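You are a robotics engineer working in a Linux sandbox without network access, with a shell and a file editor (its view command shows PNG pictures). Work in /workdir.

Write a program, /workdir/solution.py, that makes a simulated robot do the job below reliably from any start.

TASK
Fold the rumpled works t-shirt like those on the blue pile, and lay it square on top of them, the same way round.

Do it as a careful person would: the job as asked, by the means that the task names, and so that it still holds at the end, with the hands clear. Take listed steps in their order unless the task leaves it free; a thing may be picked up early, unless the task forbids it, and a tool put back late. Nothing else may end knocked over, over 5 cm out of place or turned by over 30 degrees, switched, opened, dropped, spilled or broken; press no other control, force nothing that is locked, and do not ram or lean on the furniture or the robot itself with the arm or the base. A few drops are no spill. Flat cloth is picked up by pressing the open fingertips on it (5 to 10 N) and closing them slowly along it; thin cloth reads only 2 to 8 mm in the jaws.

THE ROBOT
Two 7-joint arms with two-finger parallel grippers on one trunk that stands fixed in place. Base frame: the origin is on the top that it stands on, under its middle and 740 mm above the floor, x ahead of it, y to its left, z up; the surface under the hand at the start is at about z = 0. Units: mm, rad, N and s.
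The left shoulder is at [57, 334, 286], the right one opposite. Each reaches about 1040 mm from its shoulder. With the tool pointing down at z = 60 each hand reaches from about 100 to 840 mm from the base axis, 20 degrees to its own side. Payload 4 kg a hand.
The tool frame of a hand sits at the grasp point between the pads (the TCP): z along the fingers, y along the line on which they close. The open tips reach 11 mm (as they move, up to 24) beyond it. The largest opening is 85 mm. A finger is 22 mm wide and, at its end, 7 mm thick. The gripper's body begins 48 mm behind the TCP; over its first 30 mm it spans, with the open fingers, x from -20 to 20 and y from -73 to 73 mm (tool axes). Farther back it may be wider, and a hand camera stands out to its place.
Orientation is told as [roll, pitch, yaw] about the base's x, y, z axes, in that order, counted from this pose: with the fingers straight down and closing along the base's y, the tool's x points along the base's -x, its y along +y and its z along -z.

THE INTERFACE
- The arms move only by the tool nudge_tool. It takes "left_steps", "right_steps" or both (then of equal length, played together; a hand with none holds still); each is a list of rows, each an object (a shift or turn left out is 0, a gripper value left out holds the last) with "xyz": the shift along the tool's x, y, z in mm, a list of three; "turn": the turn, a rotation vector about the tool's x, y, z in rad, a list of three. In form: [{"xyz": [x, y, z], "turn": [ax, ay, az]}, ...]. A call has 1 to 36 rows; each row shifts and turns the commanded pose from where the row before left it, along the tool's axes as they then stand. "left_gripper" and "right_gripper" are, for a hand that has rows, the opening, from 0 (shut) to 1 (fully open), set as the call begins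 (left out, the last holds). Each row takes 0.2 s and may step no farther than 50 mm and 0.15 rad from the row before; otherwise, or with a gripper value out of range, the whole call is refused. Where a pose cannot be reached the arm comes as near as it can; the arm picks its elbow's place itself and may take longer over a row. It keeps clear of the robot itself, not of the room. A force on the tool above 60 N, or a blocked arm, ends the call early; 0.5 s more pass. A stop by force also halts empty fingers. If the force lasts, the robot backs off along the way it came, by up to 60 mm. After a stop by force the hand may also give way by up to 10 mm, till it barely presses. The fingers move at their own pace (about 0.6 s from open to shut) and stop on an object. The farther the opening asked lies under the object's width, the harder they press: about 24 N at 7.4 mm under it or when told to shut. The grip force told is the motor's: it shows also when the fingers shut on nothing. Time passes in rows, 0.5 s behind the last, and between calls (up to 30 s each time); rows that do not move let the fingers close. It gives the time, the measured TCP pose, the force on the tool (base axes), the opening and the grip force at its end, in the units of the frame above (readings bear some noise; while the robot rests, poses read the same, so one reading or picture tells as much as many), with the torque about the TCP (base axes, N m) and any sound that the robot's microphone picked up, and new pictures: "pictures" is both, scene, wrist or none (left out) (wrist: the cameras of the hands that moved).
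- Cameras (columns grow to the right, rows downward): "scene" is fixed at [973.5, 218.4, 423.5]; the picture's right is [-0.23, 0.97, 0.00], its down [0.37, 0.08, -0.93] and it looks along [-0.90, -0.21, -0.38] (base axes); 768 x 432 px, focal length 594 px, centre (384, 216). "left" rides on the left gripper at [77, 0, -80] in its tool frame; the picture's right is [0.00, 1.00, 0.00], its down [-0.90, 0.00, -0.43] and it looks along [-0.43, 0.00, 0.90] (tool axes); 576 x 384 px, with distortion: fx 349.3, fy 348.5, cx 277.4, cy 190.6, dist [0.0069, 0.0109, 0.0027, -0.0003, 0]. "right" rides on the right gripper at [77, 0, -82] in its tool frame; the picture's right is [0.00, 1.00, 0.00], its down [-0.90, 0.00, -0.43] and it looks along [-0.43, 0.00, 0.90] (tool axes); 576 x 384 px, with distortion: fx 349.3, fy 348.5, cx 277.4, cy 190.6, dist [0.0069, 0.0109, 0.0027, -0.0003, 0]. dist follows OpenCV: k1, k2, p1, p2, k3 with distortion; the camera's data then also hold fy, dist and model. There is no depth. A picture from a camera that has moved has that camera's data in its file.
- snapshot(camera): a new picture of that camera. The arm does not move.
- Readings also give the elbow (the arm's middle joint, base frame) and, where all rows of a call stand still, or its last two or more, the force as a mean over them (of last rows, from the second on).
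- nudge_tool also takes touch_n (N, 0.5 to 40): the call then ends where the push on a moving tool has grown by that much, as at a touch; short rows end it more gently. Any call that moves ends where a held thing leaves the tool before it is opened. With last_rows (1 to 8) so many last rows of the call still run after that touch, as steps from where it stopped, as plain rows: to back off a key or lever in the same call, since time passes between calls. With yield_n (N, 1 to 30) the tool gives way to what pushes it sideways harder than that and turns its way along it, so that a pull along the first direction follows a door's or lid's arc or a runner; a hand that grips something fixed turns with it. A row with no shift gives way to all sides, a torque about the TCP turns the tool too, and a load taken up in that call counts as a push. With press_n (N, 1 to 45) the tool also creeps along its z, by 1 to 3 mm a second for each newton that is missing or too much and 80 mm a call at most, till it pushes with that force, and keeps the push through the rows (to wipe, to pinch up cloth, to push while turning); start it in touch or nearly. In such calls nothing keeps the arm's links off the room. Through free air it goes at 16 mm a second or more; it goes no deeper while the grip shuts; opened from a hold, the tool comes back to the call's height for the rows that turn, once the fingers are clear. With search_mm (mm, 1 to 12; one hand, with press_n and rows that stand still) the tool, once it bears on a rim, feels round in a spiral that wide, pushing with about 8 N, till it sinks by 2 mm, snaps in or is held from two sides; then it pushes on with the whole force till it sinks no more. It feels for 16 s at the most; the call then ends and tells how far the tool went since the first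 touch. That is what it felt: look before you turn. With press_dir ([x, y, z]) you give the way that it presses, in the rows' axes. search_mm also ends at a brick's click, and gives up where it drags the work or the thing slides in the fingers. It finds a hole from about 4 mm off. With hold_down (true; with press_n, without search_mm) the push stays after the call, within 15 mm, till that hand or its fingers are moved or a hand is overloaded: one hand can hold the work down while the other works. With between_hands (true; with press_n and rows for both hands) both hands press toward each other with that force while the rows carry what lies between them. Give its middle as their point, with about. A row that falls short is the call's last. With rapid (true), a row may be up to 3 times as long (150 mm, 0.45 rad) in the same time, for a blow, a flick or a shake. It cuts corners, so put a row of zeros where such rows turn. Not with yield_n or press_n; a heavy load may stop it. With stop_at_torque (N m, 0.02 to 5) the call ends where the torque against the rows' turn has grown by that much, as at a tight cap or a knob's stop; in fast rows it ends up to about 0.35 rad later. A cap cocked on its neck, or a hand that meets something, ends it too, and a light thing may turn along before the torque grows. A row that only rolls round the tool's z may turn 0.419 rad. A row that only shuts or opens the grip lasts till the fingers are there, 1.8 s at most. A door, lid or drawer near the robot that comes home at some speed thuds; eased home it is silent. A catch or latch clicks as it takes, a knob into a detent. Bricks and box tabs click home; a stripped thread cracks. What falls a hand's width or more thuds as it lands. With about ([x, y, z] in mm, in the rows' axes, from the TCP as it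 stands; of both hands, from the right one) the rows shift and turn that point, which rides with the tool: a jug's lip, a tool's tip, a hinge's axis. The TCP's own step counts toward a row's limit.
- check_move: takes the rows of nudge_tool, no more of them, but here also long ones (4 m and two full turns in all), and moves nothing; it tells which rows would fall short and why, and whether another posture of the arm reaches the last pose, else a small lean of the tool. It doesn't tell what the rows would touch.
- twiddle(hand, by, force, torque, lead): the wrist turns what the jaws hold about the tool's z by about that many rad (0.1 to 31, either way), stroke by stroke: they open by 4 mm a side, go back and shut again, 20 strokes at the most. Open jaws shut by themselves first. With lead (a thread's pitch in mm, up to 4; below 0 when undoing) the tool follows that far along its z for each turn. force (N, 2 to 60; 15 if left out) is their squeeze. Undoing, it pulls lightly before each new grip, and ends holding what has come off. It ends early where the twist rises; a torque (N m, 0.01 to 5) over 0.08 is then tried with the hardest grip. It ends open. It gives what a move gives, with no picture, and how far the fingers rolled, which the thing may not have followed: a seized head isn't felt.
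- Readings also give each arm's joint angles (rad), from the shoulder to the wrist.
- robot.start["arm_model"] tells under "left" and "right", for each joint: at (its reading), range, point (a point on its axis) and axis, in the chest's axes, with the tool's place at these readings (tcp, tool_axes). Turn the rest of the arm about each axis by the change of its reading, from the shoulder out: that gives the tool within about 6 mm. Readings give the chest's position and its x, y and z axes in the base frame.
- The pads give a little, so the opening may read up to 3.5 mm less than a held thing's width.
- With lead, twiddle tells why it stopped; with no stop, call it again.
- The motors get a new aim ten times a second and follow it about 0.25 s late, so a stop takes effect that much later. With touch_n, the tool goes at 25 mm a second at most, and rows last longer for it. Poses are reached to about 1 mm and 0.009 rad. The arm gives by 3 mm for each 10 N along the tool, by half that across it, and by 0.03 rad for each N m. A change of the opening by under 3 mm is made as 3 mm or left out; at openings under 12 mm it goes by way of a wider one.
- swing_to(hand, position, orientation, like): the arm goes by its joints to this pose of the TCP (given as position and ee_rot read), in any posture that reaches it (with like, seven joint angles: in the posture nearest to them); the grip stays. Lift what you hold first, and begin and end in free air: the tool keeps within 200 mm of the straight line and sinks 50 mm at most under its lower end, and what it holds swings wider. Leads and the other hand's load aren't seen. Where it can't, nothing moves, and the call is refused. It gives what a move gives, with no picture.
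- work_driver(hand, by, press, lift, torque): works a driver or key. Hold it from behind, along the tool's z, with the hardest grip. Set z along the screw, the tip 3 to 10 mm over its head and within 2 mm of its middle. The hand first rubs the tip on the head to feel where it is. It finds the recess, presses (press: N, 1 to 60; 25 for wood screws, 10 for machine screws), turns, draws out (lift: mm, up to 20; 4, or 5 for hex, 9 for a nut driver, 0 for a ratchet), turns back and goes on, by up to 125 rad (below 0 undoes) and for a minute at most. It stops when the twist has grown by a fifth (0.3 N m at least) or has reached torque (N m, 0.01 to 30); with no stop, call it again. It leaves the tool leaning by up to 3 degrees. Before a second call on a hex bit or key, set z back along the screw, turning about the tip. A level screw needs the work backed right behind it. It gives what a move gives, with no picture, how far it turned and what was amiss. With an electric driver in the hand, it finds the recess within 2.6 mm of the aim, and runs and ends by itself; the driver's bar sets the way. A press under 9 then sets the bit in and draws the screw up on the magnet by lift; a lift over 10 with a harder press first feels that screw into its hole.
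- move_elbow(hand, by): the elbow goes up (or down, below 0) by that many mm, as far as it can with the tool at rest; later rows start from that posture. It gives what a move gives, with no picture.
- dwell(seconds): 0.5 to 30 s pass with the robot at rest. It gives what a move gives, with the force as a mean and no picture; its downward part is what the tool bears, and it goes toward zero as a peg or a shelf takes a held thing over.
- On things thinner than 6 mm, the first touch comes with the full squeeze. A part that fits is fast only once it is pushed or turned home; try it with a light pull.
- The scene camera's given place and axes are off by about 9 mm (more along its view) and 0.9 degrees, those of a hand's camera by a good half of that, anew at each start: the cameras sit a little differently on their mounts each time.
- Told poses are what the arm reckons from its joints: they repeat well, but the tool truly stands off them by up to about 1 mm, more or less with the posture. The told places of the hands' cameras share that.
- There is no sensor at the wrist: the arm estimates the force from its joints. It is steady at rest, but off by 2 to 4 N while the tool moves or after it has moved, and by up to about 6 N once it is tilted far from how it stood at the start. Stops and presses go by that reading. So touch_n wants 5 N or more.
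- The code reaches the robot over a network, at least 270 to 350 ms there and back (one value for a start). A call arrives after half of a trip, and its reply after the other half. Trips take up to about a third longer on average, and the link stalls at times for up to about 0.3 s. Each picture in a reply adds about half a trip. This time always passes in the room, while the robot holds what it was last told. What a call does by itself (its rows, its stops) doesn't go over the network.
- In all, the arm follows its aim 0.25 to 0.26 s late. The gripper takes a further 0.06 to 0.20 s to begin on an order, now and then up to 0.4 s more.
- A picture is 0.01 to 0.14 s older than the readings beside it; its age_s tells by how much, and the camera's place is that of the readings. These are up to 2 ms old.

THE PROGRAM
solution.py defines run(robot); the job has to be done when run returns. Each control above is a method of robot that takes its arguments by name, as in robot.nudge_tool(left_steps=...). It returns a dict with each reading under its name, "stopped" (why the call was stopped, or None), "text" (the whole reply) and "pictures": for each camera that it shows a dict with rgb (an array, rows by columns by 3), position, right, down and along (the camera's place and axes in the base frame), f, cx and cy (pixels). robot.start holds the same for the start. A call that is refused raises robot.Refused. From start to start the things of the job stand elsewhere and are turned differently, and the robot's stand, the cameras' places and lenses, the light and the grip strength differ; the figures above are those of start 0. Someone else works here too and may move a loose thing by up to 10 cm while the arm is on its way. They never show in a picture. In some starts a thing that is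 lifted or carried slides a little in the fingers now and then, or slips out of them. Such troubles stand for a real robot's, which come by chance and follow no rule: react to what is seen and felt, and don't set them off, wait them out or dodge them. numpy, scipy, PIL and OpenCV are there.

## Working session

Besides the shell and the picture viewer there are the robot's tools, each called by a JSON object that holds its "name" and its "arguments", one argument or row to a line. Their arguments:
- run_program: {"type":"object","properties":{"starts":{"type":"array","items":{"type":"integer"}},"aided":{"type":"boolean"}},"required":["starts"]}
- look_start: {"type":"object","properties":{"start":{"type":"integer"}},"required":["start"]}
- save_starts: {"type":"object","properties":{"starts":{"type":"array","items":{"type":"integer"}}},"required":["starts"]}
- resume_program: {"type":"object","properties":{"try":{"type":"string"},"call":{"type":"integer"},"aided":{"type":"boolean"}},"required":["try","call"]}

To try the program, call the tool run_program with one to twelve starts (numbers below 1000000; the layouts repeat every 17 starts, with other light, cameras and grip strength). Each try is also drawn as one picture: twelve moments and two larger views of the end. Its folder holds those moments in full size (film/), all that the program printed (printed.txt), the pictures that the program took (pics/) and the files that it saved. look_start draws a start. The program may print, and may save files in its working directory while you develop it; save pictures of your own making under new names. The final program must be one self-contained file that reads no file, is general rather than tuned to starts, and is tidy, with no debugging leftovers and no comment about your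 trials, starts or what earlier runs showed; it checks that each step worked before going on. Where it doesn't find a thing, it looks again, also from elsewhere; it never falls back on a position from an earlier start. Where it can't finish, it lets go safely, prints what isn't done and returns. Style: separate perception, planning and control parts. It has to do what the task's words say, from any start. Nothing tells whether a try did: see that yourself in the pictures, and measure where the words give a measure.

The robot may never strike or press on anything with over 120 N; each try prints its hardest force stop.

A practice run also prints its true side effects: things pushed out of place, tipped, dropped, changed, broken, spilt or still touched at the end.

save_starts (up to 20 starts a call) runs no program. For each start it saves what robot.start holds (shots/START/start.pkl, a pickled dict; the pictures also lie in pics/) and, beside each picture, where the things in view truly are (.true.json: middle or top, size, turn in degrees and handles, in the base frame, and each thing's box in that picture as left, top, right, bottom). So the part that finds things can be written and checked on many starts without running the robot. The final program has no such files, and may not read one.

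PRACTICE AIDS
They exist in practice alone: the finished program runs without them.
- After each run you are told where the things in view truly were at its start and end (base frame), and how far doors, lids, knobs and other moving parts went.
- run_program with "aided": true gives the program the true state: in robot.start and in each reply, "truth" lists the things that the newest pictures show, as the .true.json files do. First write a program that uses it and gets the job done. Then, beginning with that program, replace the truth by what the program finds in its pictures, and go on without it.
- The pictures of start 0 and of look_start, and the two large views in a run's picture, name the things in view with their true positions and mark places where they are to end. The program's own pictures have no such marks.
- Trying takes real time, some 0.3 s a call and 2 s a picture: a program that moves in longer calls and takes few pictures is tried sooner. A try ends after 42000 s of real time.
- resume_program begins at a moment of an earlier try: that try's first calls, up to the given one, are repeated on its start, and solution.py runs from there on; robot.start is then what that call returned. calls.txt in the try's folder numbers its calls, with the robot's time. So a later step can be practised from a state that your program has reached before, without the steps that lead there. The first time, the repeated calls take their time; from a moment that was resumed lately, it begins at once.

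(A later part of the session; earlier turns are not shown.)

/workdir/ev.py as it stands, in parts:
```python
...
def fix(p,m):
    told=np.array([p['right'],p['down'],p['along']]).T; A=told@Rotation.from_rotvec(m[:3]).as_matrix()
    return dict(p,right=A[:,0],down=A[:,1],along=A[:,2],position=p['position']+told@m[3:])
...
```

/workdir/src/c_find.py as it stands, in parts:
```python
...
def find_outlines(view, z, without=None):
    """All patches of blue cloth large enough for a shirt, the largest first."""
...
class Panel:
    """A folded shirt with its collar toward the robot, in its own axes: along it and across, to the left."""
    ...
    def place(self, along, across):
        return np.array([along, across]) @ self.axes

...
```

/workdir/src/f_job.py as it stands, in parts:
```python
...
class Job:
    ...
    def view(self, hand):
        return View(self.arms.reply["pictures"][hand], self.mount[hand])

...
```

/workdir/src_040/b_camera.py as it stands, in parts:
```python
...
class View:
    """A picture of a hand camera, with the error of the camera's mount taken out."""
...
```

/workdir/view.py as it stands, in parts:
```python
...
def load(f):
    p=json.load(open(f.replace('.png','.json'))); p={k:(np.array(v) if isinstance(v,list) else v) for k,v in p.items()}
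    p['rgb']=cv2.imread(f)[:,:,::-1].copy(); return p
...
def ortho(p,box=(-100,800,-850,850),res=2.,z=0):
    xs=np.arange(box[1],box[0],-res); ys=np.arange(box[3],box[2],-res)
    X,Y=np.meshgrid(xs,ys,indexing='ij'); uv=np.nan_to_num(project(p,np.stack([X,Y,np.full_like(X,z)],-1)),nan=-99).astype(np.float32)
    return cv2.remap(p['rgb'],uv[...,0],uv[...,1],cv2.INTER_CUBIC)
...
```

View /workdir/tmp/c.png

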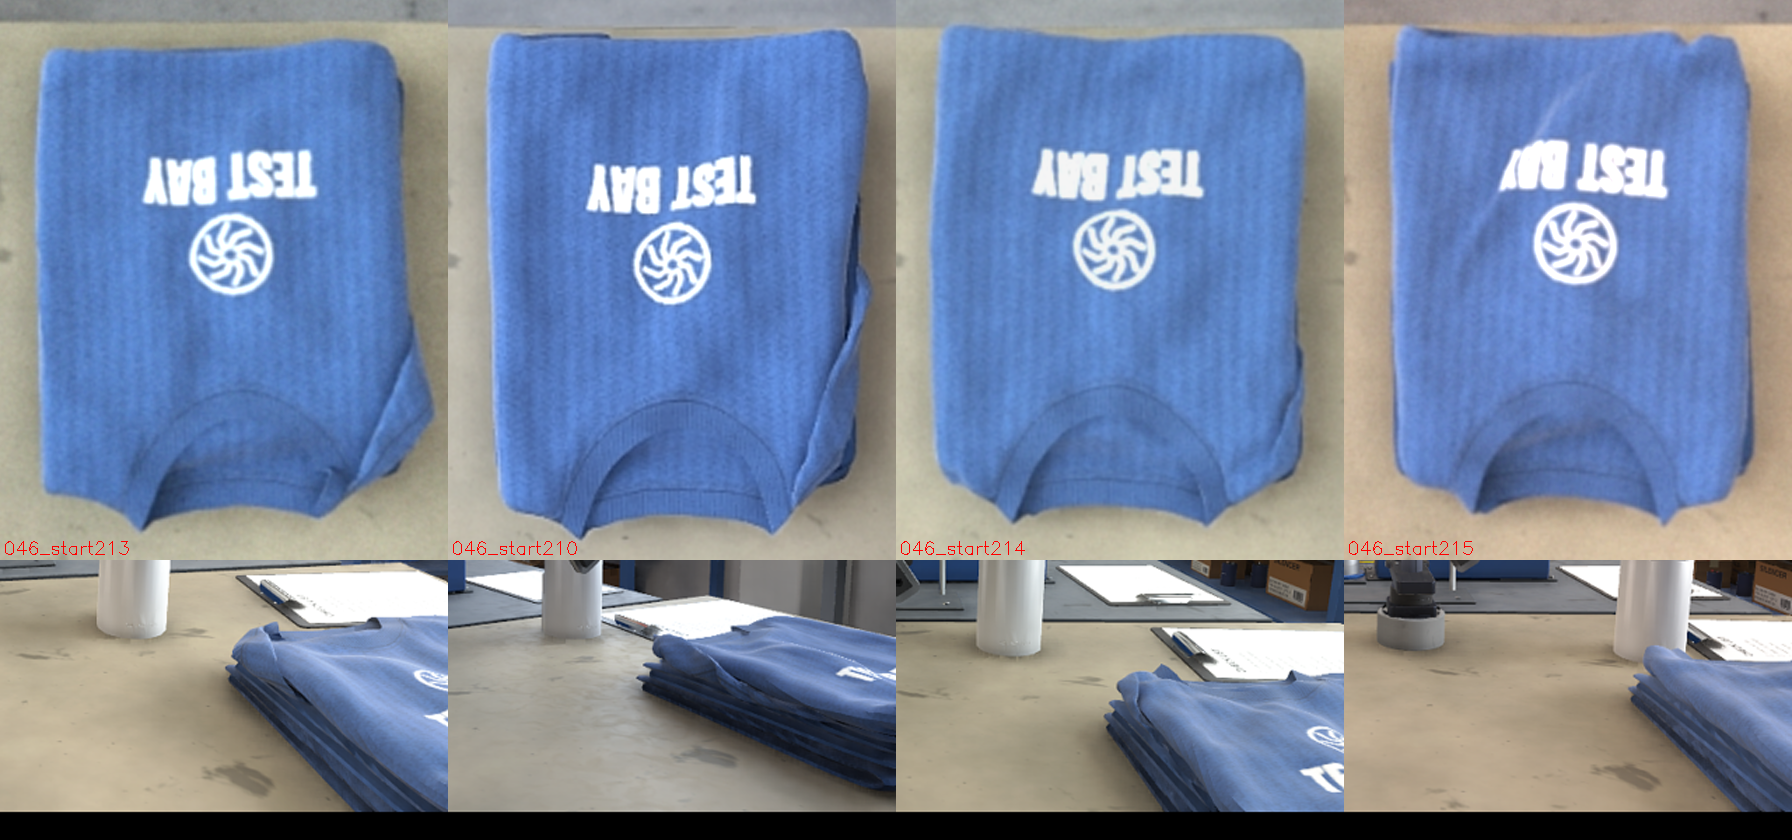

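```bash
cd /workdir && cat t_pinch.py; cat t_inner.py; ls runs | tail -60 | tr '\n' ' '; ls runs/046_start213 runs/046_start213/pics | tr '\n' ' '
```

```text
# close ortho views of the near crease pinch
import ev,sys,glob,pickle,cv2,numpy as np,view,re
S=ev.S; ims=[]
for d in sum([sorted(glob.glob('runs/%s*'%a)) for a in sys.argv[1:]],[]):
    M=pickle.load(open('tmp/cal_%s.pkl'%d[5:],'rb'))['right']; T=open(d+'/log.txt').read()
    x,y=map(int,re.findall(r'lay_on_pile.take.pinch.press\[5\].*?\| r \[(\d+), (-?\d+)',T)[-1]); w=re.findall(r'lay_on_pile.lay.carry.*\| r .* w(\S+)',T)[1]
    R=[p for p in map(view.load,sorted(glob.glob(d+'/pics/*_right.png'))) if p['along'][2]<-0.8 and p['position'][2]<300 and abs(p['position'][0]-x-77)<25 and abs(p['position'][1]-y)<20]
    box=(x-60,x+75,y-135,y+45); res=0.6
    im=view.ortho(ev.fix(R[-1],M),box,res,12)[:225,:300].astype(float); im=np.clip(im*190/np.median(im[40:140,150:,2]),0,255).astype(np.uint8)
    f=lambda X,Y:(int((box[3]-Y)/res),int((box[1]-X)/res))
    cv2.rectangle(im,f(x+11,y+28),f(x-11,y-28),(255,0,0),1); cv2.putText(im,d[5:].replace('_start','/')+' w'+w,(2,220),0,0.5,(255,255,0),1); ims.append(im)
while len(ims)%6: ims.append(ims[0]*0)
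cv2.imwrite('tmp/m.png',np.vstack([np.hstack(ims[i:i+6]) for i in range(0,len(ims),6)])[:,:,::-1])
import re,glob,sys,numpy as np
for d in sum([sorted(glob.glob('runs/%s*'%a)) for a in sys.argv[1:]],[]):
    L=open(d+'/log.txt').read().splitlines(); cor=None; out=''; before=None
    for l in L:
        m=re.search(r'cloth (\[\[.*\]\]) neck (\[.*?\])',l)
        if m: cor=np.array(eval(m.group(1)))
        if 'fold_first_side.take.pinch.press[5]' in l: before=cor
        if 'lay_on_pile.take.pinch.press[5]' in l:
            m=re.search(r'\| r \[(\d+), (-?\d+)',l); x,y=int(m.group(1)),int(m.group(2)); w=np.linalg.norm(before[0,:2]-before[1,:2])
            out+=' span %d hemL %s hemR moved %s inner bite %d |'%(w,cor[0]-[x,y,0],(cor[1]-before[1])[:2],(492+cor[0,1]+cor[1,1])/2-(y-28))
        if 'lay_on_pile.take.pinch.press[1]' in l or 'lay_on_pile.lay.carry' in l: out+=' '+'/'.join(re.findall(r'w(\d+\.\d)',l))
    print(d[5:],out[:130])
030_start23 030_start24 030_start35 030_start39 030_start46 030_start48 031_start35 032_start35 033_start35 034_start35 035_start35 036_start35 037_start20 037_start25 037_start26 037_start27 037_start32 037_start33 038_start102 038_start104 038_start106 038_start108 038_start113 038_start115 039_start102 039_start104 039_start115 039_start119 039_start121 039_start132 040_start204 040_start205 040_start206 040_start207 040_start208 040_start209 040_start210 040_start211 040_start212 040_start213 040_start216 040_start217 041_start211 042_start211 043_start104 043_start204 043_start205 043_start210 043_start213 043_start26 044_start213 045_start213 046_start115 046_start205 046_start208 046_start210 046_start213 046_start214 046_start215 046_start218 runs/046_start213: calls.txt film film.png log.txt pics printed.txt solution.py  runs/046_start213/pics: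 000_left.json 000_left.png 000_right.json 000_right.png 000_scene.json 000_scene.png 005_left.json 005_left.png 005_right.json 005_right.png 006_left.json 006_left.png 006_right.json 006_right.png 008_left.json 008_left.png 008_right.json 008_right.png 009_left.json 009_left.png 009_right.json 009_right.png 013_left.json 013_left.png 017_left.json 017_left.png 017_right.json 017_right.png 020_right.json 020_right.png 030_left.json 030_left.png 030_right.json 030_right.png 035_left.json 035_left.png 035_right.json 035_right.png 052_left.json 052_left.png 052_right.json 052_right.png 056_left.json 056_left.png 056_right.json 056_right.png 066_left.json 066_left.png 066_right.json 066_right.png 070_left.json 070_left.png 070_right.json 070_right.png 085_left.json 085_left.png 085_right.json 085_right.png 106_left.json 106_left.png 106_right.json 106_right.png 109_right.json 109_right.png 
```

```bash
cd /workdir && cat > t_sh.py <<'EOF'
# the shoulder before the last pinch (overhead, close) above the end state's right-near corner
import ev,sys,glob,pickle,cv2,numpy as np,view,re,lib
S=ev.S; ims=[]
for d in sum([sorted(glob.glob('runs/%s*'%a)) for a in sys.argv[1:]],[]):
    M=pickle.load(open('tmp/cal_%s.pkl'%d[5:],'rb')); lay=int(d.split('start')[1])%17
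    A=list(map(view.load,sorted(glob.glob(d+'/pics/*_right.png'))))
    R=[p for p in A if p['along'][2]<-0.8 and p['position'][2]<300 and -40<p['position'][1]<130 and p['position'][0]<430]
    p=R[-1]; x,y=p['position'][0]-77,p['position'][1]
    box=(x-115,x+85,y-135,y+55); res=0.64
    im=view.ortho(ev.fix(p,M['right']),box,res,15)[:312,:296].astype(float); im=np.clip(im*190/np.median(im[40:140,150:,2]),0,255).astype(np.uint8)
    f=lambda X,Y:(int((box[3]-Y)/res),int((box[1]-X)/res))
    cv2.rectangle(im,f(x+11,y+30),f(x-11,y-30),(255,0,0),1); cv2.putText(im,d[5:].replace('_start','/'),(2,12),0,0.5,(255,255,0),1)
    L=[p for p in map(view.load,sorted(glob.glob(d+'/pics/*_left.png'))) if p['position'][2]>600]
    E,PY=lib.EDGE[lay],lib.PILEY[lay]; box=(E-420,E-420+165,PY-165,PY+25)
    e=view.ortho(ev.fix(L[-1],M['left']),box,res,52)[:256,:296].astype(float); e=np.clip(e*200/np.median(e[20:100,20:150,2]),0,255).astype(np.uint8)
    ims.append(np.vstack([im,e]))
while len(ims)%6: ims.append(ims[0]*0)
cv2.imwrite('tmp/m.png',np.vstack([np.hstack(ims[i:i+6]) for i in range(0,len(ims),6)])[:,:,::-1])
EOF
python3 t_sh.py 046 043_start104 043_start204 043_start205 043_start210; python3 t_inner.py 046
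```

```text
046_start115  span 460 hemL [ -16 -117   25] hemR moved [ 8 15] inner bite 63 | 20.0/19.1 11.5/9.2 11.3/8.7 11.3/8.7 10.3/8.5 9.9/8.5
046_start205  span 461 hemL [ -13 -124   21] hemR moved [ 6 15] inner bite 61 | 19.9/20.8 8.4/8.8 7.6/7.9 7.6/7.9 7.2/7.6 7.2/7.6
046_start208  span 484 hemL [ -25 -118   22] hemR moved [ 5 15] inner bite 54 | 18.8/16.8 8.4/7.2 8.1/6.7 8.1/6.7 8.1/6.7 7.5/6.7
046_start210  span 476 hemL [ -14 -115   26] hemR moved [-1 19] inner bite 49 | 20.4/20.4 9.6/8.4 8.8/7.9 8.8/7.9 8.4/7.6 8.8/7.6
046_start213  span 474 hemL [  -9 -126   37] hemR moved [ 5 15] inner bite 49 | 20.3/19.2 8.3/8.3 7.2/8.0 7.2/7.7 7.2/7.7 7.2/7.7
046_start214  span 473 hemL [ -10 -123   21] hemR moved [ 4 16] inner bite 51 | 20.8/20.0 9.2/8.9 8.4/7.6 8.4/7.3 8.4/7.3 8.9/7.6
046_start215  span 476 hemL [   7 -138   29] hemR moved [ 1 19] inner bite 59 | 18.2/19.5 7.7/9.0 7.0/8.3 7.0/8.3 7.0/8.0 7.0/8.3
046_start218  span 464 hemL [ -26 -125   20] hemR moved [ 6 19] inner bite 58 | 18.5/18.5 7.8/8.9 7.0/8.5 6.7/7.8 6.7/7.8 6.7/7.8
```

View /workdir/tmp/m.png

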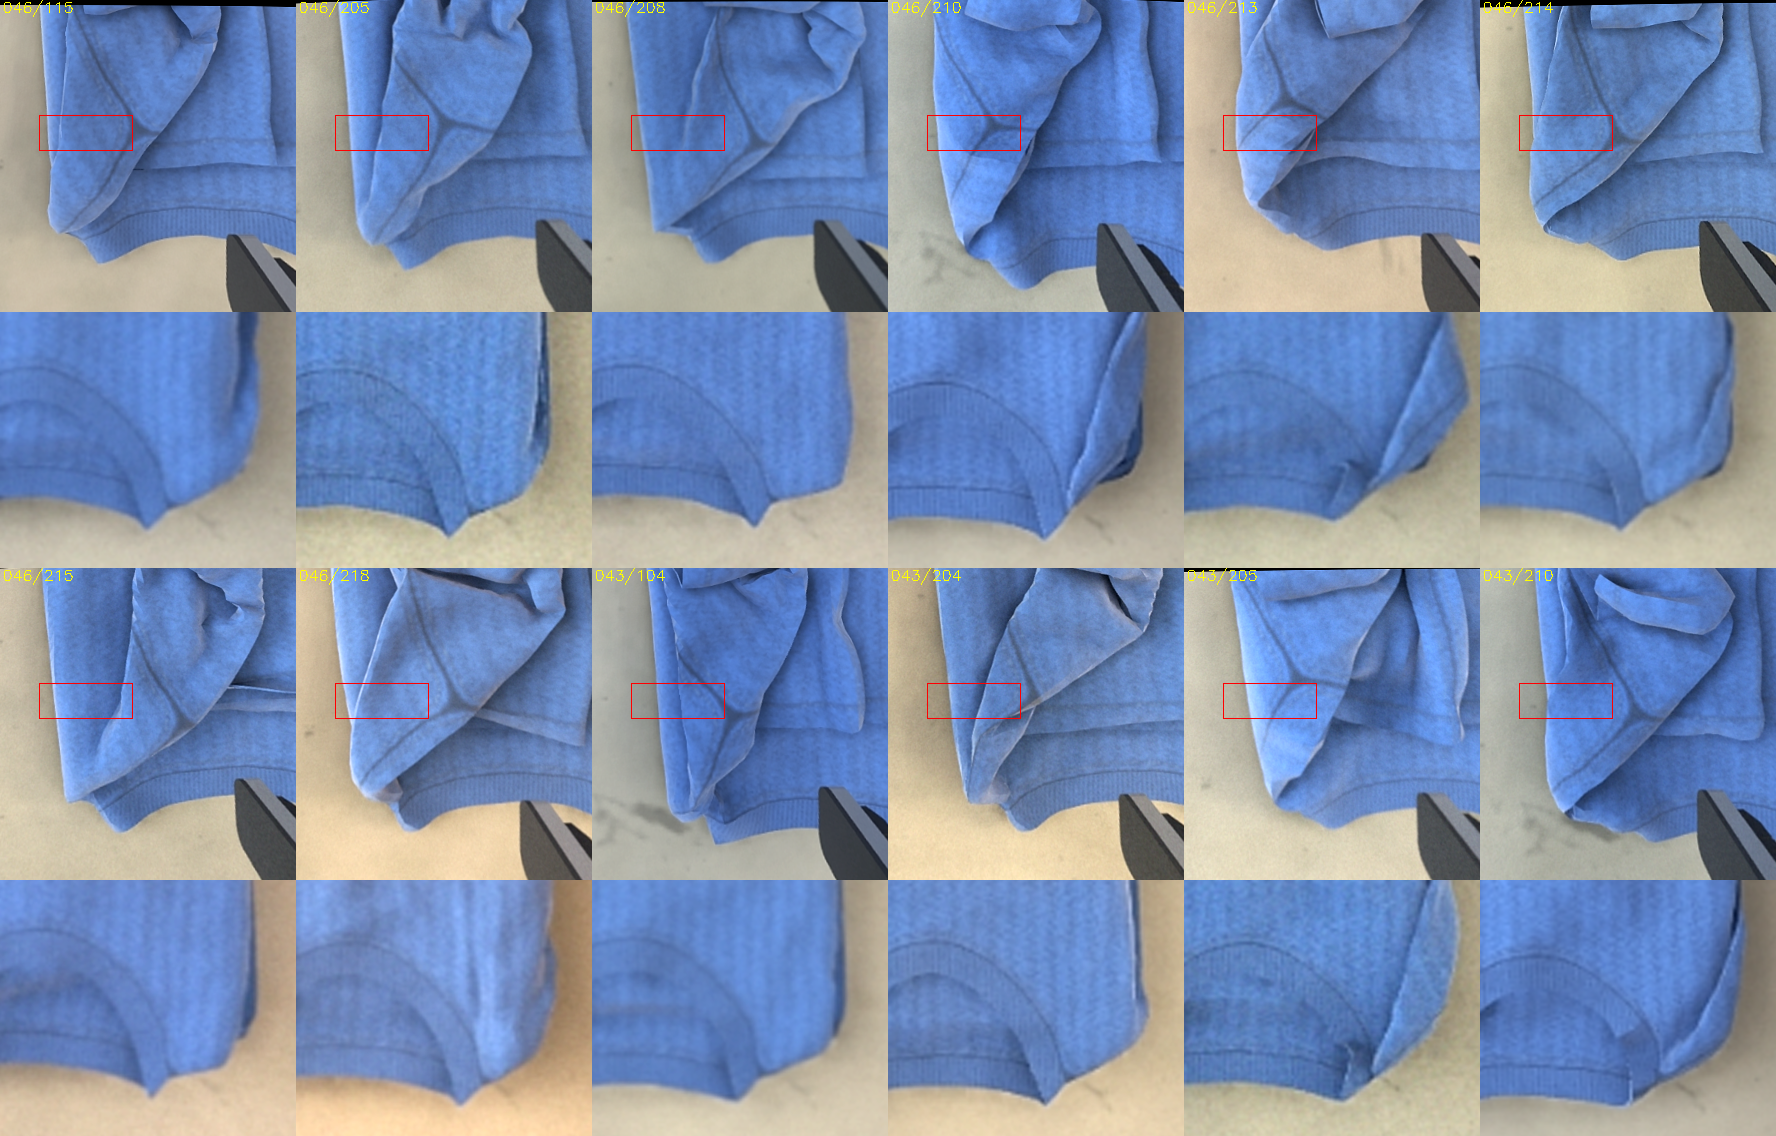

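```bash
cd /workdir && for r in $(ls runs | cut -d_ -f1 | sort -u); do d=$(ls -d runs/${r}_* | head -1); n=$(ls -d runs/${r}_* | wc -l); echo "== $r ($n: $(ls -d runs/${r}_* | sed 's/.*start//' | tr '\n' ' '))"; grep -h -A3 '^VARIANTS' $d/solution.py | grep -v '^_insp\|^def\|^ *try\|^--\|^$' | cut -c1-420 | head -5; done 2>/dev/null | tail -90
```

```text
== 021 (1: 18 )
VARIANTS={1:dict(slack_h=-4),5:dict(slack_h=-4),12:dict(slack_h=-4)}
_carry=Arms.carry
    s.robot.want='scene' if len(paths)>1 else None
== 022 (1: 18 )
VARIANTS={1:dict(slack_h=-4),5:dict(slack_h=-4),12:dict(slack_h=-4)}
_carry=Arms.carry
    s.robot.want='scene' if len(paths)>1 else None
== 023 (1: 18 )
VARIANTS={1:dict(slack_h=-4),5:dict(slack_h=-4),12:dict(slack_h=-4)}
_carry=Arms.carry
    s.robot.want='scene' if len(paths)>1 else None
== 024 (1: 18 )
VARIANTS={1:dict(slack_h=-4),5:dict(slack_h=-4),12:dict(slack_h=-4)}
_carry=Arms.carry
    s.robot.want='scene' if len(paths)>1 else None
== 025 (1: 18 )
VARIANTS={1:dict(slack_h=-4),5:dict(slack_h=-4),12:dict(slack_h=-4)}
_carry=Arms.carry
    s.robot.want='scene' if len(paths)>1 else None
== 026 (1: 18 )
VARIANTS={1:dict(slack_h=-4),5:dict(slack_h=-4),12:dict(slack_h=-4)}
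_carry=Arms.carry
    s.robot.want='scene' if len(paths)>1 else None
== 027 (1: 18 )
VARIANTS={1:dict(slack_h=-4),5:dict(slack_h=-4),12:dict(slack_h=-4)}
_carry=Arms.carry
    s.robot.want='scene' if len(paths)>1 else None
== 028 (1: 18 )
VARIANTS={1:dict(slack_h=-4),5:dict(slack_h=-4),12:dict(slack_h=-4)}
_carry=Arms.carry
    s.robot.want='scene' if len(paths)>1 else None
== 029 (1: 18 )
VARIANTS={1:dict(slack_h=-4),5:dict(slack_h=-4),12:dict(slack_h=-4)}
_carry=Arms.carry
    s.robot.want='scene' if len(paths)>1 else None
== 030 (6: 23 24 35 39 46 48 )
VARIANTS={}
_carry=Arms.carry
    s.robot.want='scene' if len(paths)>1 else None
== 031 (1: 35 )
VARIANTS={}
_carry=Arms.carry
    s.robot.want='scene' if len(paths)>1 else None
== 032 (1: 35 )
VARIANTS={}
_carry=Arms.carry
    s.robot.want='scene' if len(paths)>1 else None
== 033 (1: 35 )
VARIANTS={}
_carry=Arms.carry
    s.robot.want='scene' if len(paths)>1 else None
== 034 (1: 35 )
VARIANTS={}
_carry=Arms.carry
    s.robot.want='scene' if len(paths)>1 else None
== 035 (1: 35 )
VARIANTS={}
_carry=Arms.carry
    s.robot.want='scene' if len(paths)>1 else None
== 036 (1: 35 )
VARIANTS={}
_carry=Arms.carry
    s.robot.want='scene' if len(paths)>1 else None
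== 037 (6: 20 25 26 27 32 33 )
VARIANTS={}
_carry=Arms.carry
    s.robot.want='scene' if len(paths)>1 else None
== 038 (6: 102 104 106 108 113 115 )
== 039 (6: 102 104 115 119 121 132 )
VARIANTS={}
== 040 (12: 204 205 206 207 208 209 210 211 212 213 216 217 )
== 041 (1: 211 )
== 042 (1: 211 )
VARIANTS={}
    m=s.pile.outline.middle
== 043 (6: 104 204 205 210 213 26 )
VARIANTS={}
    m=s.pile.outline.middle
    for k,d in enumerate(((-30,0),(-30,110),(-30,-110),(60,0))):
== 044 (1: 213 )
VARIANTS={}
MARGIN,OPENING=12,56
    restore(s,'043'); sheet=s.seek_sheet()
== 045 (1: 213 )
VARIANTS={}
MARGIN,OPENING=7,60
    restore(s,'043'); sheet=s.seek_sheet()
== 046 (8: 115 205 208 210 213 214 215 218 )
VARIANTS={}
```

```bash
cd /workdir && for r in $(ls runs | cut -d_ -f1 | sort -u); do d=$(ls -d runs/${r}_* | head -1); echo "== $r ($(ls -d runs/${r}_* | sed 's/.*start//' | tr '\n' ' ')) $(grep -h -o 'near_1=[0-9]*\|yaw_1=[0-9-]*' $d/solution.py | tr '\n' ' ')"; done; for f in exp8.py exp9.py x1.py x2.py x3.py x4.py flips.sh; do echo "--- $f"; head -c 1500 $f; done
```

```text
== 002 (1 ) 
== 003 (2 ) 
== 004 (2 ) 
== 005 (2 ) 
== 006 (0 2 3 5 ) 
== 007 (0 10 14 2 3 5 6 8 ) 
== 008 (0 11 15 3 5 9 ) 
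== 009 (0 10 11 14 15 16 2 3 5 6 8 9 ) 
== 010 (0 1 12 13 15 16 3 4 5 7 8 9 ) 
== 011 (0 1 11 12 13 14 16 3 4 7 8 9 ) 
== 012 (0 12 3 4 9 ) 
== 013 (0 1 12 13 4 8 9 ) 
== 014 (0 1 12 13 16 3 4 5 6 7 8 9 ) 
== 015 (0 13 3 4 8 9 ) near_1=138 
== 016 (13 ) near_1=138 
== 017 (13 ) near_1=138 near_1=165 near_1=165 near_1=190 
== 018 (13 ) near_1=138 near_1=165 near_1=165 near_1=190 
== 019 (13 ) near_1=138 near_1=165 near_1=165 near_1=190 
== 020 (18 19 22 28 29 31 ) near_1=165 
== 021 (18 ) near_1=165 
== 022 (18 ) near_1=165 
== 023 (18 ) near_1=165 
== 024 (18 ) near_1=165 yaw_1=0 near_1=132 near_1=160 yaw_1=35 
== 025 (18 ) near_1=165 yaw_1=0 near_1=132 near_1=160 yaw_1=35 
== 026 (18 ) near_1=165 yaw_1=0 near_1=132 near_1=160 yaw_1=35 
== 027 (18 ) near_1=163 yaw_1=35 
== 028 (18 ) near_1=163 yaw_1=35 
== 029 (18 ) near_1=163 yaw_1=35 
== 030 (23 24 35 39 46 48 ) near_1=163 yaw_1=35 
== 031 (35 ) near_1=163 yaw_1=35 
== 032 (35 ) near_1=163 yaw_1=35 
== 033 (35 ) near_1=163 yaw_1=35 
== 034 (35 ) near_1=163 yaw_1=35 
== 035 (35 ) near_1=163 yaw_1=35 
== 036 (35 ) near_1=163 yaw_1=35 
== 037 (20 25 26 27 32 33 ) near_1=163 yaw_1=42 
== 038 (102 104 106 108 113 115 ) 
== 039 (102 104 115 119 121 132 ) near_1=163 yaw_1=42 
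== 040 (204 205 206 207 208 209 210 211 212 213 216 217 ) 
== 041 (211 ) near_1=163 yaw_1=42 
== 042 (211 ) near_1=163 yaw_1=42 
== 043 (104 204 205 210 213 26 ) near_1=163 yaw_1=42 
== 044 (213 ) near_1=163 yaw_1=42 
== 045 (213 ) near_1=163 yaw_1=42 
== 046 (115 205 208 210 213 214 215 218 ) near_1=163 yaw_1=42 
--- exp8.py
import sys; sys.path.insert(0,'/workdir')
from lib import *
FAST=dict(step=49,turn=0.149,acc=49)
SG={'left':1,'right':-1}
def frame(b):
    c=np.array(tshirt(b)['own_corners'],float); c[:,2]=0
    u=c[0]-c[1]; u/=np.linalg.norm(u); v=np.array([u[1],-u[0],0]); a=np.degrees(np.arctan2(v[1],v[0]))
    return c,u,v,a
def route(pts,yaw,n=4):
    """pts: hand -> list of points; straight legs, lean chosen along the way"""
    out={}
    for h,P in pts.items():
        P=np.array(P,float); Q=[P[0]]+[P[i]+(P[i+1]-P[i])*k/n for i in range(len(P)-1) for k in range(1,n+1)]
        out[h]=[free(h,q,yaw[h]) for q in Q]
    return out
def pinch(b,G,yaw,op,plies,tag,pref={}):
    """G: hand -> xy"""
    th=(plies-2)*0.9
    P={h:table_pose(h,G[h],yaw[h],ext(op[h])+0.7+th,pref.get(h,0)) for h in G}
    b.go(**{h:[(free(h,P[h][0]+Z*230,yaw[h]) if h not in pref else (P[h][0]+Z*230,P[h][1])) if b.cmd[h][0][2]>300 else (P[h][0]+Z*110,P[h][1]),(P[h][0]+Z*110,P[h][1])] for h in G},**FAST,**{h+'_gripper':op[h]/85 for h in G},pictures='wrist',tag=tag+' over')
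    b.go(**{h:P[h] for h in G},acc=16,tag=tag+' down')
    b.play({h:[(P[h][0]+Z*(22.3-ext(op[h]))*i/3,P[h][1]) for i in range(4)] for h in G},**{h+'_gripper':0 for h in G},tag=tag+' grip')
    return {h:b.cmd[h][0].copy() for h in G}
def letgo(b,away,op=0.35,top=95):
    P=dict(b.cmd)
    b.play({h:[P[h]]*2+[(P[h][0]+np.array(away)*f+Z*z,P[h][1]) for f,z in ((0.5,4),(1,15),(1.2,45),(1.2,top))] for h in HANDS},left_gripper=op,right_gripper=op,ta--- exp9.py
import sys; sys.path.insert(0,'/workdir')
from lib import *
FAST=dict(step=49,turn=0.149,acc=49)
SG={'left':1,'right':-1}
def frame(b):
    c=np.array(tshirt(b)['own_corners'],float); c[:,2]=0
    u=c[0]-c[1]; u/=np.linalg.norm(u); v=np.array([u[1],-u[0],0]); a=np.degrees(np.arctan2(v[1],v[0]))
    return c,u,v,a
def route(pts,yaw,n=4):
    """pts: hand -> list of points; straight legs, lean chosen along the way"""
    out={}
    for h,P in pts.items():
        P=np.array(P,float); Q=[P[0]]+[P[i]+(P[i+1]-P[i])*k/n for i in range(len(P)-1) for k in range(1,n+1)]
        out[h]=[free(h,q,yaw[h]) for q in Q]
    return out
def pinch(b,G,yaw,op,plies,tag,pref={}):
    """G: hand -> xy"""
    th=(plies-2)*0.9
    P={h:table_pose(h,G[h],yaw[h],ext(op[h])+0.7+th,pref.get(h,0)) for h in G}
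    b.go(**{h:[(free(h,P[h][0]+Z*230,yaw[h]) if h not in pref else (P[h][0]+Z*230,P[h][1])) if b.cmd[h][0][2]>300 else (P[h][0]+Z*110,P[h][1]),(P[h][0]+Z*110,P[h][1])] for h in G},**FAST,**{h+'_gripper':op[h]/85 for h in G},pictures='wrist',tag=tag+' over')
    b.go(**{h:P[h] for h in G},acc=16,tag=tag+' down')
    b.play({h:[(P[h][0]+Z*(22.3-ext(op[h]))*i/3,P[h][1]) for i in range(4)] for h in G},**{h+'_gripper':0 for h in G},tag=tag+' grip')
    return {h:b.cmd[h][0].copy() for h in G}
def letgo(b,away,op=0.35,top=90):
    P=dict(b.cmd)
    b.play({h:[P[h]]*2+[(P[h][0]+np.array(away)*f+Z*z,P[h][1]) for f,z in ((0.5,4),(1,15),(1.2,45),(1.2,top))] for h in HANDS},left_gripper=op,right_gripper=op,ta--- x1.py

def profile(sheet):
    print('      left profile',[int(sheet.edge(1,sheet.collar+a,2)-sheet.neck) for a in range(40,int(sheet.length)-9,20)])
def _do(s):
    restore(s,'015'); A=s.arms
    sheet=Panel(find_outlines(s.view('right'),8.,without=s.pile.footprint(12))[0],8.); profile(sheet)
    along={'left':sheet.collar+125,'right':sheet.fold-50}
    g={h:Grip(sheet.place(along[h],sheet.neck-130),180+sheet.heading,0,level_for(4)-1) for h in HANDS}
    A.travel({h:g[h].above(h,100) for h in ('right','left')},opening=dict.fromkeys(HANDS,0))
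    A.press({h:[g[h].pose(h)] for h in HANDS})
    for k in range(1,4):
        s.arms.robot.want='scene'
        A.press({h:[Grip(g[h].point-sheet.axes[1]*45*k,g[h].yaw,0,g[h].level).pose(h)] for h in HANDS},step=30,ramp=2)
    s.arms.robot.want=None
    A.move({h:[raised(A.pose[h],90)] for h in HANDS})
    s.shirt_middle=sheet.outline.middle-[0,130]
    sheet=Panel(s.look(8.),8.); profile(sheet)
Job.do=_do
--- x2.py

def _do(s):
    v=[dict(dig_right=8,dig_left=4),dict(deep_1=64,dig_right=4),dict(deep_1=68,out_right=-14,level_right=3.5)][(RUN-27)%3]; TUNE.update(v); print(v)
    restore(s,'020'); A=s.arms
    sheet=Panel(find_outlines(s.view('right'),8.,without=s.pile.footprint(12))[0],8.)
    grips=side_grips(sheet); lay=plan_first_side(sheet,grips,s.pile)
    print(s.take(grips,sheet.outline,sheet.z)); s.lay(lay)
    sheet=Panel(s.look(12.),12.); profile(sheet)
Job.do=_do
--- x3.py

def _do(s):
    v=[dict(a=100,b=220,by=-100,back=0),dict(a=60,b=150,by=-100,back=0),dict(a=140,b=170,by=-100,back=100)][(RUN-21)%3]; print(v)
    restore(s,'020'); A=s.arms; pile=s.pile
    fold = min(585.0, pile.place(pile.fold, pile.neck)[0] + 14); hang=SHIRT_LENGTH-26
    way=drape(hang, hang - folded_size(pile)[0] - BEND, lead=57, lag=TUNE["lag_h"], over=30, rest=5)
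    d=lambda k:(way[0,0]+57+k,hang-k)
    W=np.array([d(v['a'])+(0,),d(v['b'])+(v['by'],),d(v['b']+30)+(v['by'],)]+[tuple(w)+(v['by']+v['back'],) for w in way[1:]])
    tips={h:np.c_[fold+W[:,0],A.pose[h][1]+W[:,2],W[:,1]] for h in HANDS}
    paths=routes(A.pose,tips,{'left':90,'right':270},dict.fromkeys(HANDS,0))
    cuts=[1+int(np.argmin(np.linalg.norm(paths['left'][:,:3]-tips['left'][i],axis=1))) for i in (4,)]
    st=[dict(zip(paths,parts)) for parts in zip(*(np.split(p,cuts) for p in paths.values()))]
    s.lay(Lay([],st,np.array([-8.,0]))); s.shirt_middle=np.array([420,tips['left'][-1,1]-226])
    sheet=Panel(s.look(8.),8.); profile(sheet)
Job.do=_do
--- x4.py

BASE,FIRST='030',34
VS=[dict(way_2=((0.42,70),(0.62,36),(0.85,16),(1,6)),pitch_2=60,sweep_2=25),
    dict(way_2=((0.42,70),(0.62,36),(0.85,16),(1,6)),pitch_2=35,sweep_2=25),
    dict(way_2=((0.55,100),(0.8,40),(1,6)),pitch_2=60,sweep_2=25),
    ]
def _do(s):
    v=VS[(RUN-FIRST)%len(VS)]; TUNE.update(v); print(v)
    restore(s,BASE); A=s.arms
    f=[g for g in sorted(glob.glob('/workdir/runs/%s_start%d/pics/*_right.png'%(BASE,START))) if _v.load(g)['position'][2]>600][-1]
    sheet=Panel(find_outlines(View(_v.load(f),s.mount['right']),12.,without=s.pile.footprint(12))[0],12.)
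    grips=crease_grips(sheet); lay=plan_last_drape(sheet,grips,s.pile)
    print({h:lay.down[-1][h][-1] for h in HANDS})
    A.carry(lay.down[0]); A.move(lay.down[1],step=45,ramp=3,pictures=True)
    A.release(HANDS,v['sweep_2']*unit(lay.away)); s.inspect()
Job.do=_do
--- flips.sh
#!/bin/bash
F=""; for r in "$@"; do d=$(ls -d runs/${r}_start*); grep -E "^\{|press|carry|release|panel z12|profile|!!|OFF|Error" $d/log.txt | tail -n +1 | cut -c1-130 | grep -v "press\[5\]"; grep cloth $d/log.txt | tail -1 | cut -c1-140; F="$F $(ls $d/pics/*_right.png | tail -1)"; done
python3 view.py "205,635,-200,170" 0.9 20 $# $Fgrep: runs/002_start1/solution.py: No such file or directory
```

```bash
cd /workdir && cat > t_side.py <<'EOF'
# the left side before and after the flip
import ev,sys,glob,pickle,cv2,numpy as np,view,re,lib
S=ev.S; ims=[]
for d in sum([sorted(glob.glob('runs/%s*'%a)) for a in sys.argv[1:]],[]):
    M=pickle.load(open('tmp/cal_%s.pkl'%d[5:],'rb'))
    A=list(map(view.load,sorted(glob.glob(d+'/pics/*_right.png'))))
    i=[k for k,p in enumerate(A) if p['along'][2]<-0.8 and p['position'][2]<300 and -40<p['position'][1]<130 and p['position'][0]<430][-1]
    after,close,before=A[i-1],A[i-2],A[i-3]
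    x,y=close['position'][0]-77,close['position'][1]
    res=1.0; box=(x-190,x+230,y-170,y+126)
    a=view.ortho(ev.fix(before,M['right']),box,res,8)[:420,:296].astype(float); g=190/np.median(a[40:140,200:,2]); a=np.clip(a*g,0,255).astype(np.uint8)
    f=lambda X,Y:(int((box[3]-Y)/res),int((box[1]-X)/res))
    cv2.rectangle(a,f(x+11,y+42),f(x-11,y-42),(255,0,0),1); cv2.putText(a,d[5:].replace('_start','/'),(2,12),0,0.5,(255,255,0),1)
    box=(x-190,x+60,y-360,y-64)
    b=view.ortho(ev.fix(after,M['right']),box,res,15)[:250,:296].astype(float); b=np.clip(b*190/np.median(b[20:100,220:,2]),0,255).astype(np.uint8)
    ims.append(np.vstack([a[120:],b]))
while len(ims)%6: ims.append(ims[0]*0)
cv2.imwrite('tmp/m.png',np.vstack([np.hstack(ims[i:i+6]) for i in range(0,len(ims),6)])[:,:,::-1])
EOF
python3 t_side.py 046 043_start104 043_start204 043_start205 043_start210
```

```text
(no output)
```

View /workdir/tmp/m.png

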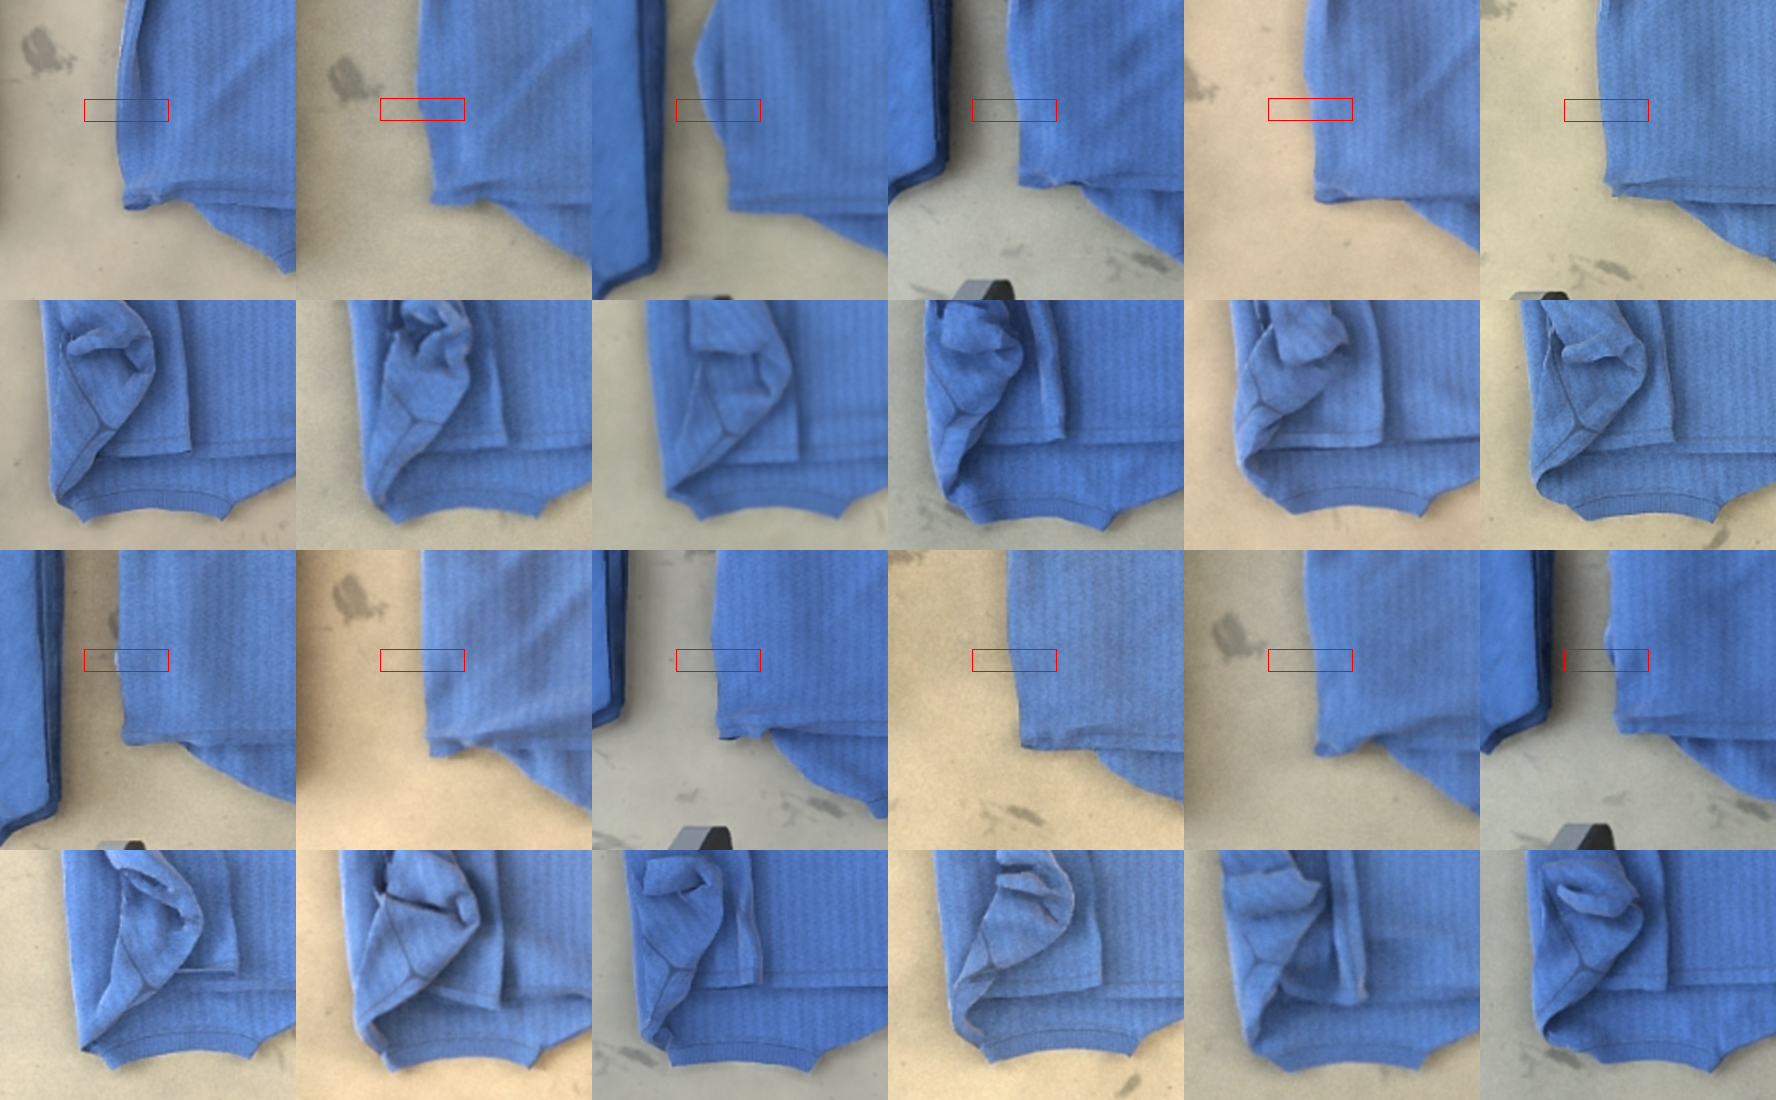

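```bash
cd /workdir && cat > t_flap.py <<'EOF'
# the turned flap in the sheet's own axes, with a grid (origin: collar end, crease)
import ev,sys,glob,pickle,cv2,numpy as np,view,re,lib
S=ev.S; ims=[]
for d in sum([sorted(glob.glob('runs/%s*'%a)) for a in sys.argv[1:]],[]):
    M=pickle.load(open('tmp/cal_%s.pkl'%d[5:],'rb'))
    A=list(map(view.load,sorted(glob.glob(d+'/pics/*_right.png'))))
    i=[k for k,p in enumerate(A) if p['along'][2]<-0.8 and p['position'][2]<300 and -40<p['position'][1]<130 and p['position'][0]<430][-1]
    after=A[i-1]; o=[o for o in S.find_outlines(S.View(after,M['right']),10.) if o.middle[1]<100][0]; sh=S.Panel(o,10.)
    x,y=sh.place(sh.collar,sh.neck); res=0.95; box=(x-5,x+375,y-50,y+138)
    b=view.ortho(ev.fix(after,M['right']),box,res,18)[:400,:198].astype(float); b=np.clip(b*200/np.median(b[20:200,170:,2]),0,255).astype(np.uint8)
    f=lambda P:(int((box[3]-P[1])/res),int((box[1]-P[0])/res))
    for a in (100,150,200,250):
        for c in (0,40,80): cv2.circle(b,f(sh.place(sh.collar+a,sh.neck+c)),1,(255,0,0),-1)
    cv2.putText(b,d[5:].replace('_start','/'),(2,396),0,0.45,(255,255,0),1); ims.append(b)
N=9
while len(ims)%N: ims.append(ims[0]*0)
cv2.imwrite('tmp/m.png',np.vstack([np.hstack(ims[i:i+N]) for i in range(0,len(ims),N)])[:,:,::-1])
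EOF
python3 t_flap.py 046 043 040; cat hmap.py | head -40
```

```text
# hmap.py DIR tags... : plane-sweep height maps + side views
import sys,glob,pickle,cv2,numpy as np,view
from scipy.ndimage import gaussian_filter,median_filter
d=sys.argv[1]; cols=[]
def pic(f):
    v=pickle.load(open(f,'rb')); A=v['axes']; return dict(v['picture'],right=A[:,0],down=A[:,1],along=A[:,2],position=v['origin'])
import lib
lay=int(d.split('start')[1].strip('/'))%17; E,PY=lib.EDGE[lay],lib.PILEY[lay]; box=(E-420,E,PY-165,PY+165)
R=[view.load(f) for f in sorted(glob.glob(d+'/pics/*_right.png'))]; R=[p for p in R if abs(p['position'][2]-230)<15]
for k,tag in enumerate(sys.argv[2:]):
    P=[pic(f) for f in sorted(glob.glob(d+'/st_%s_*.pkl'%tag))]; Z=np.arange(30,96,2.); C=[]
    for z in Z:
        G=[]
        for p in P:
            im=view.ortho(p,box,1.,z).astype(np.float32); g=np.log(im.mean(2)+10); g=gaussian_filter(g,0.9)-gaussian_filter(g,4); g/=np.sqrt(gaussian_filter(g*g,6))+1e-3; G.append(g*((im[...,2]>60)))
        G=np.array(G); C.append(gaussian_filter(G.sum(0)**2-(G**2).sum(0),7))
    C=gaussian_filter(np.array(C),(1,0,0)); H=median_filter(Z[C.argmax(0)],15)
    inner=H[45:350,40:290]; print(tag,'pcts 5,25,50,75,95,99',np.percentile(inner,[5,25,50,75,95,99]),'sd %.1f'%inner.std())
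    c=cv2.applyColorMap(np.clip((H-36)*5,0,255).astype(np.uint8),cv2.COLORMAP_TURBO)[:,:,::-1]
    top=np.hstack([c,view.ortho(P[0],box,1.,58)])
    s=cv2.resize(R[min(k,len(R)-1)]['rgb'][::-1,::-1][90:270,110:470],(660,330),interpolation=cv2.INTER_CUBIC)
    cols.append(np.vstack([top,s]))
cv2.imwrite('tmp/m.png',np.hstack(cols)[:,:,::-1])
```

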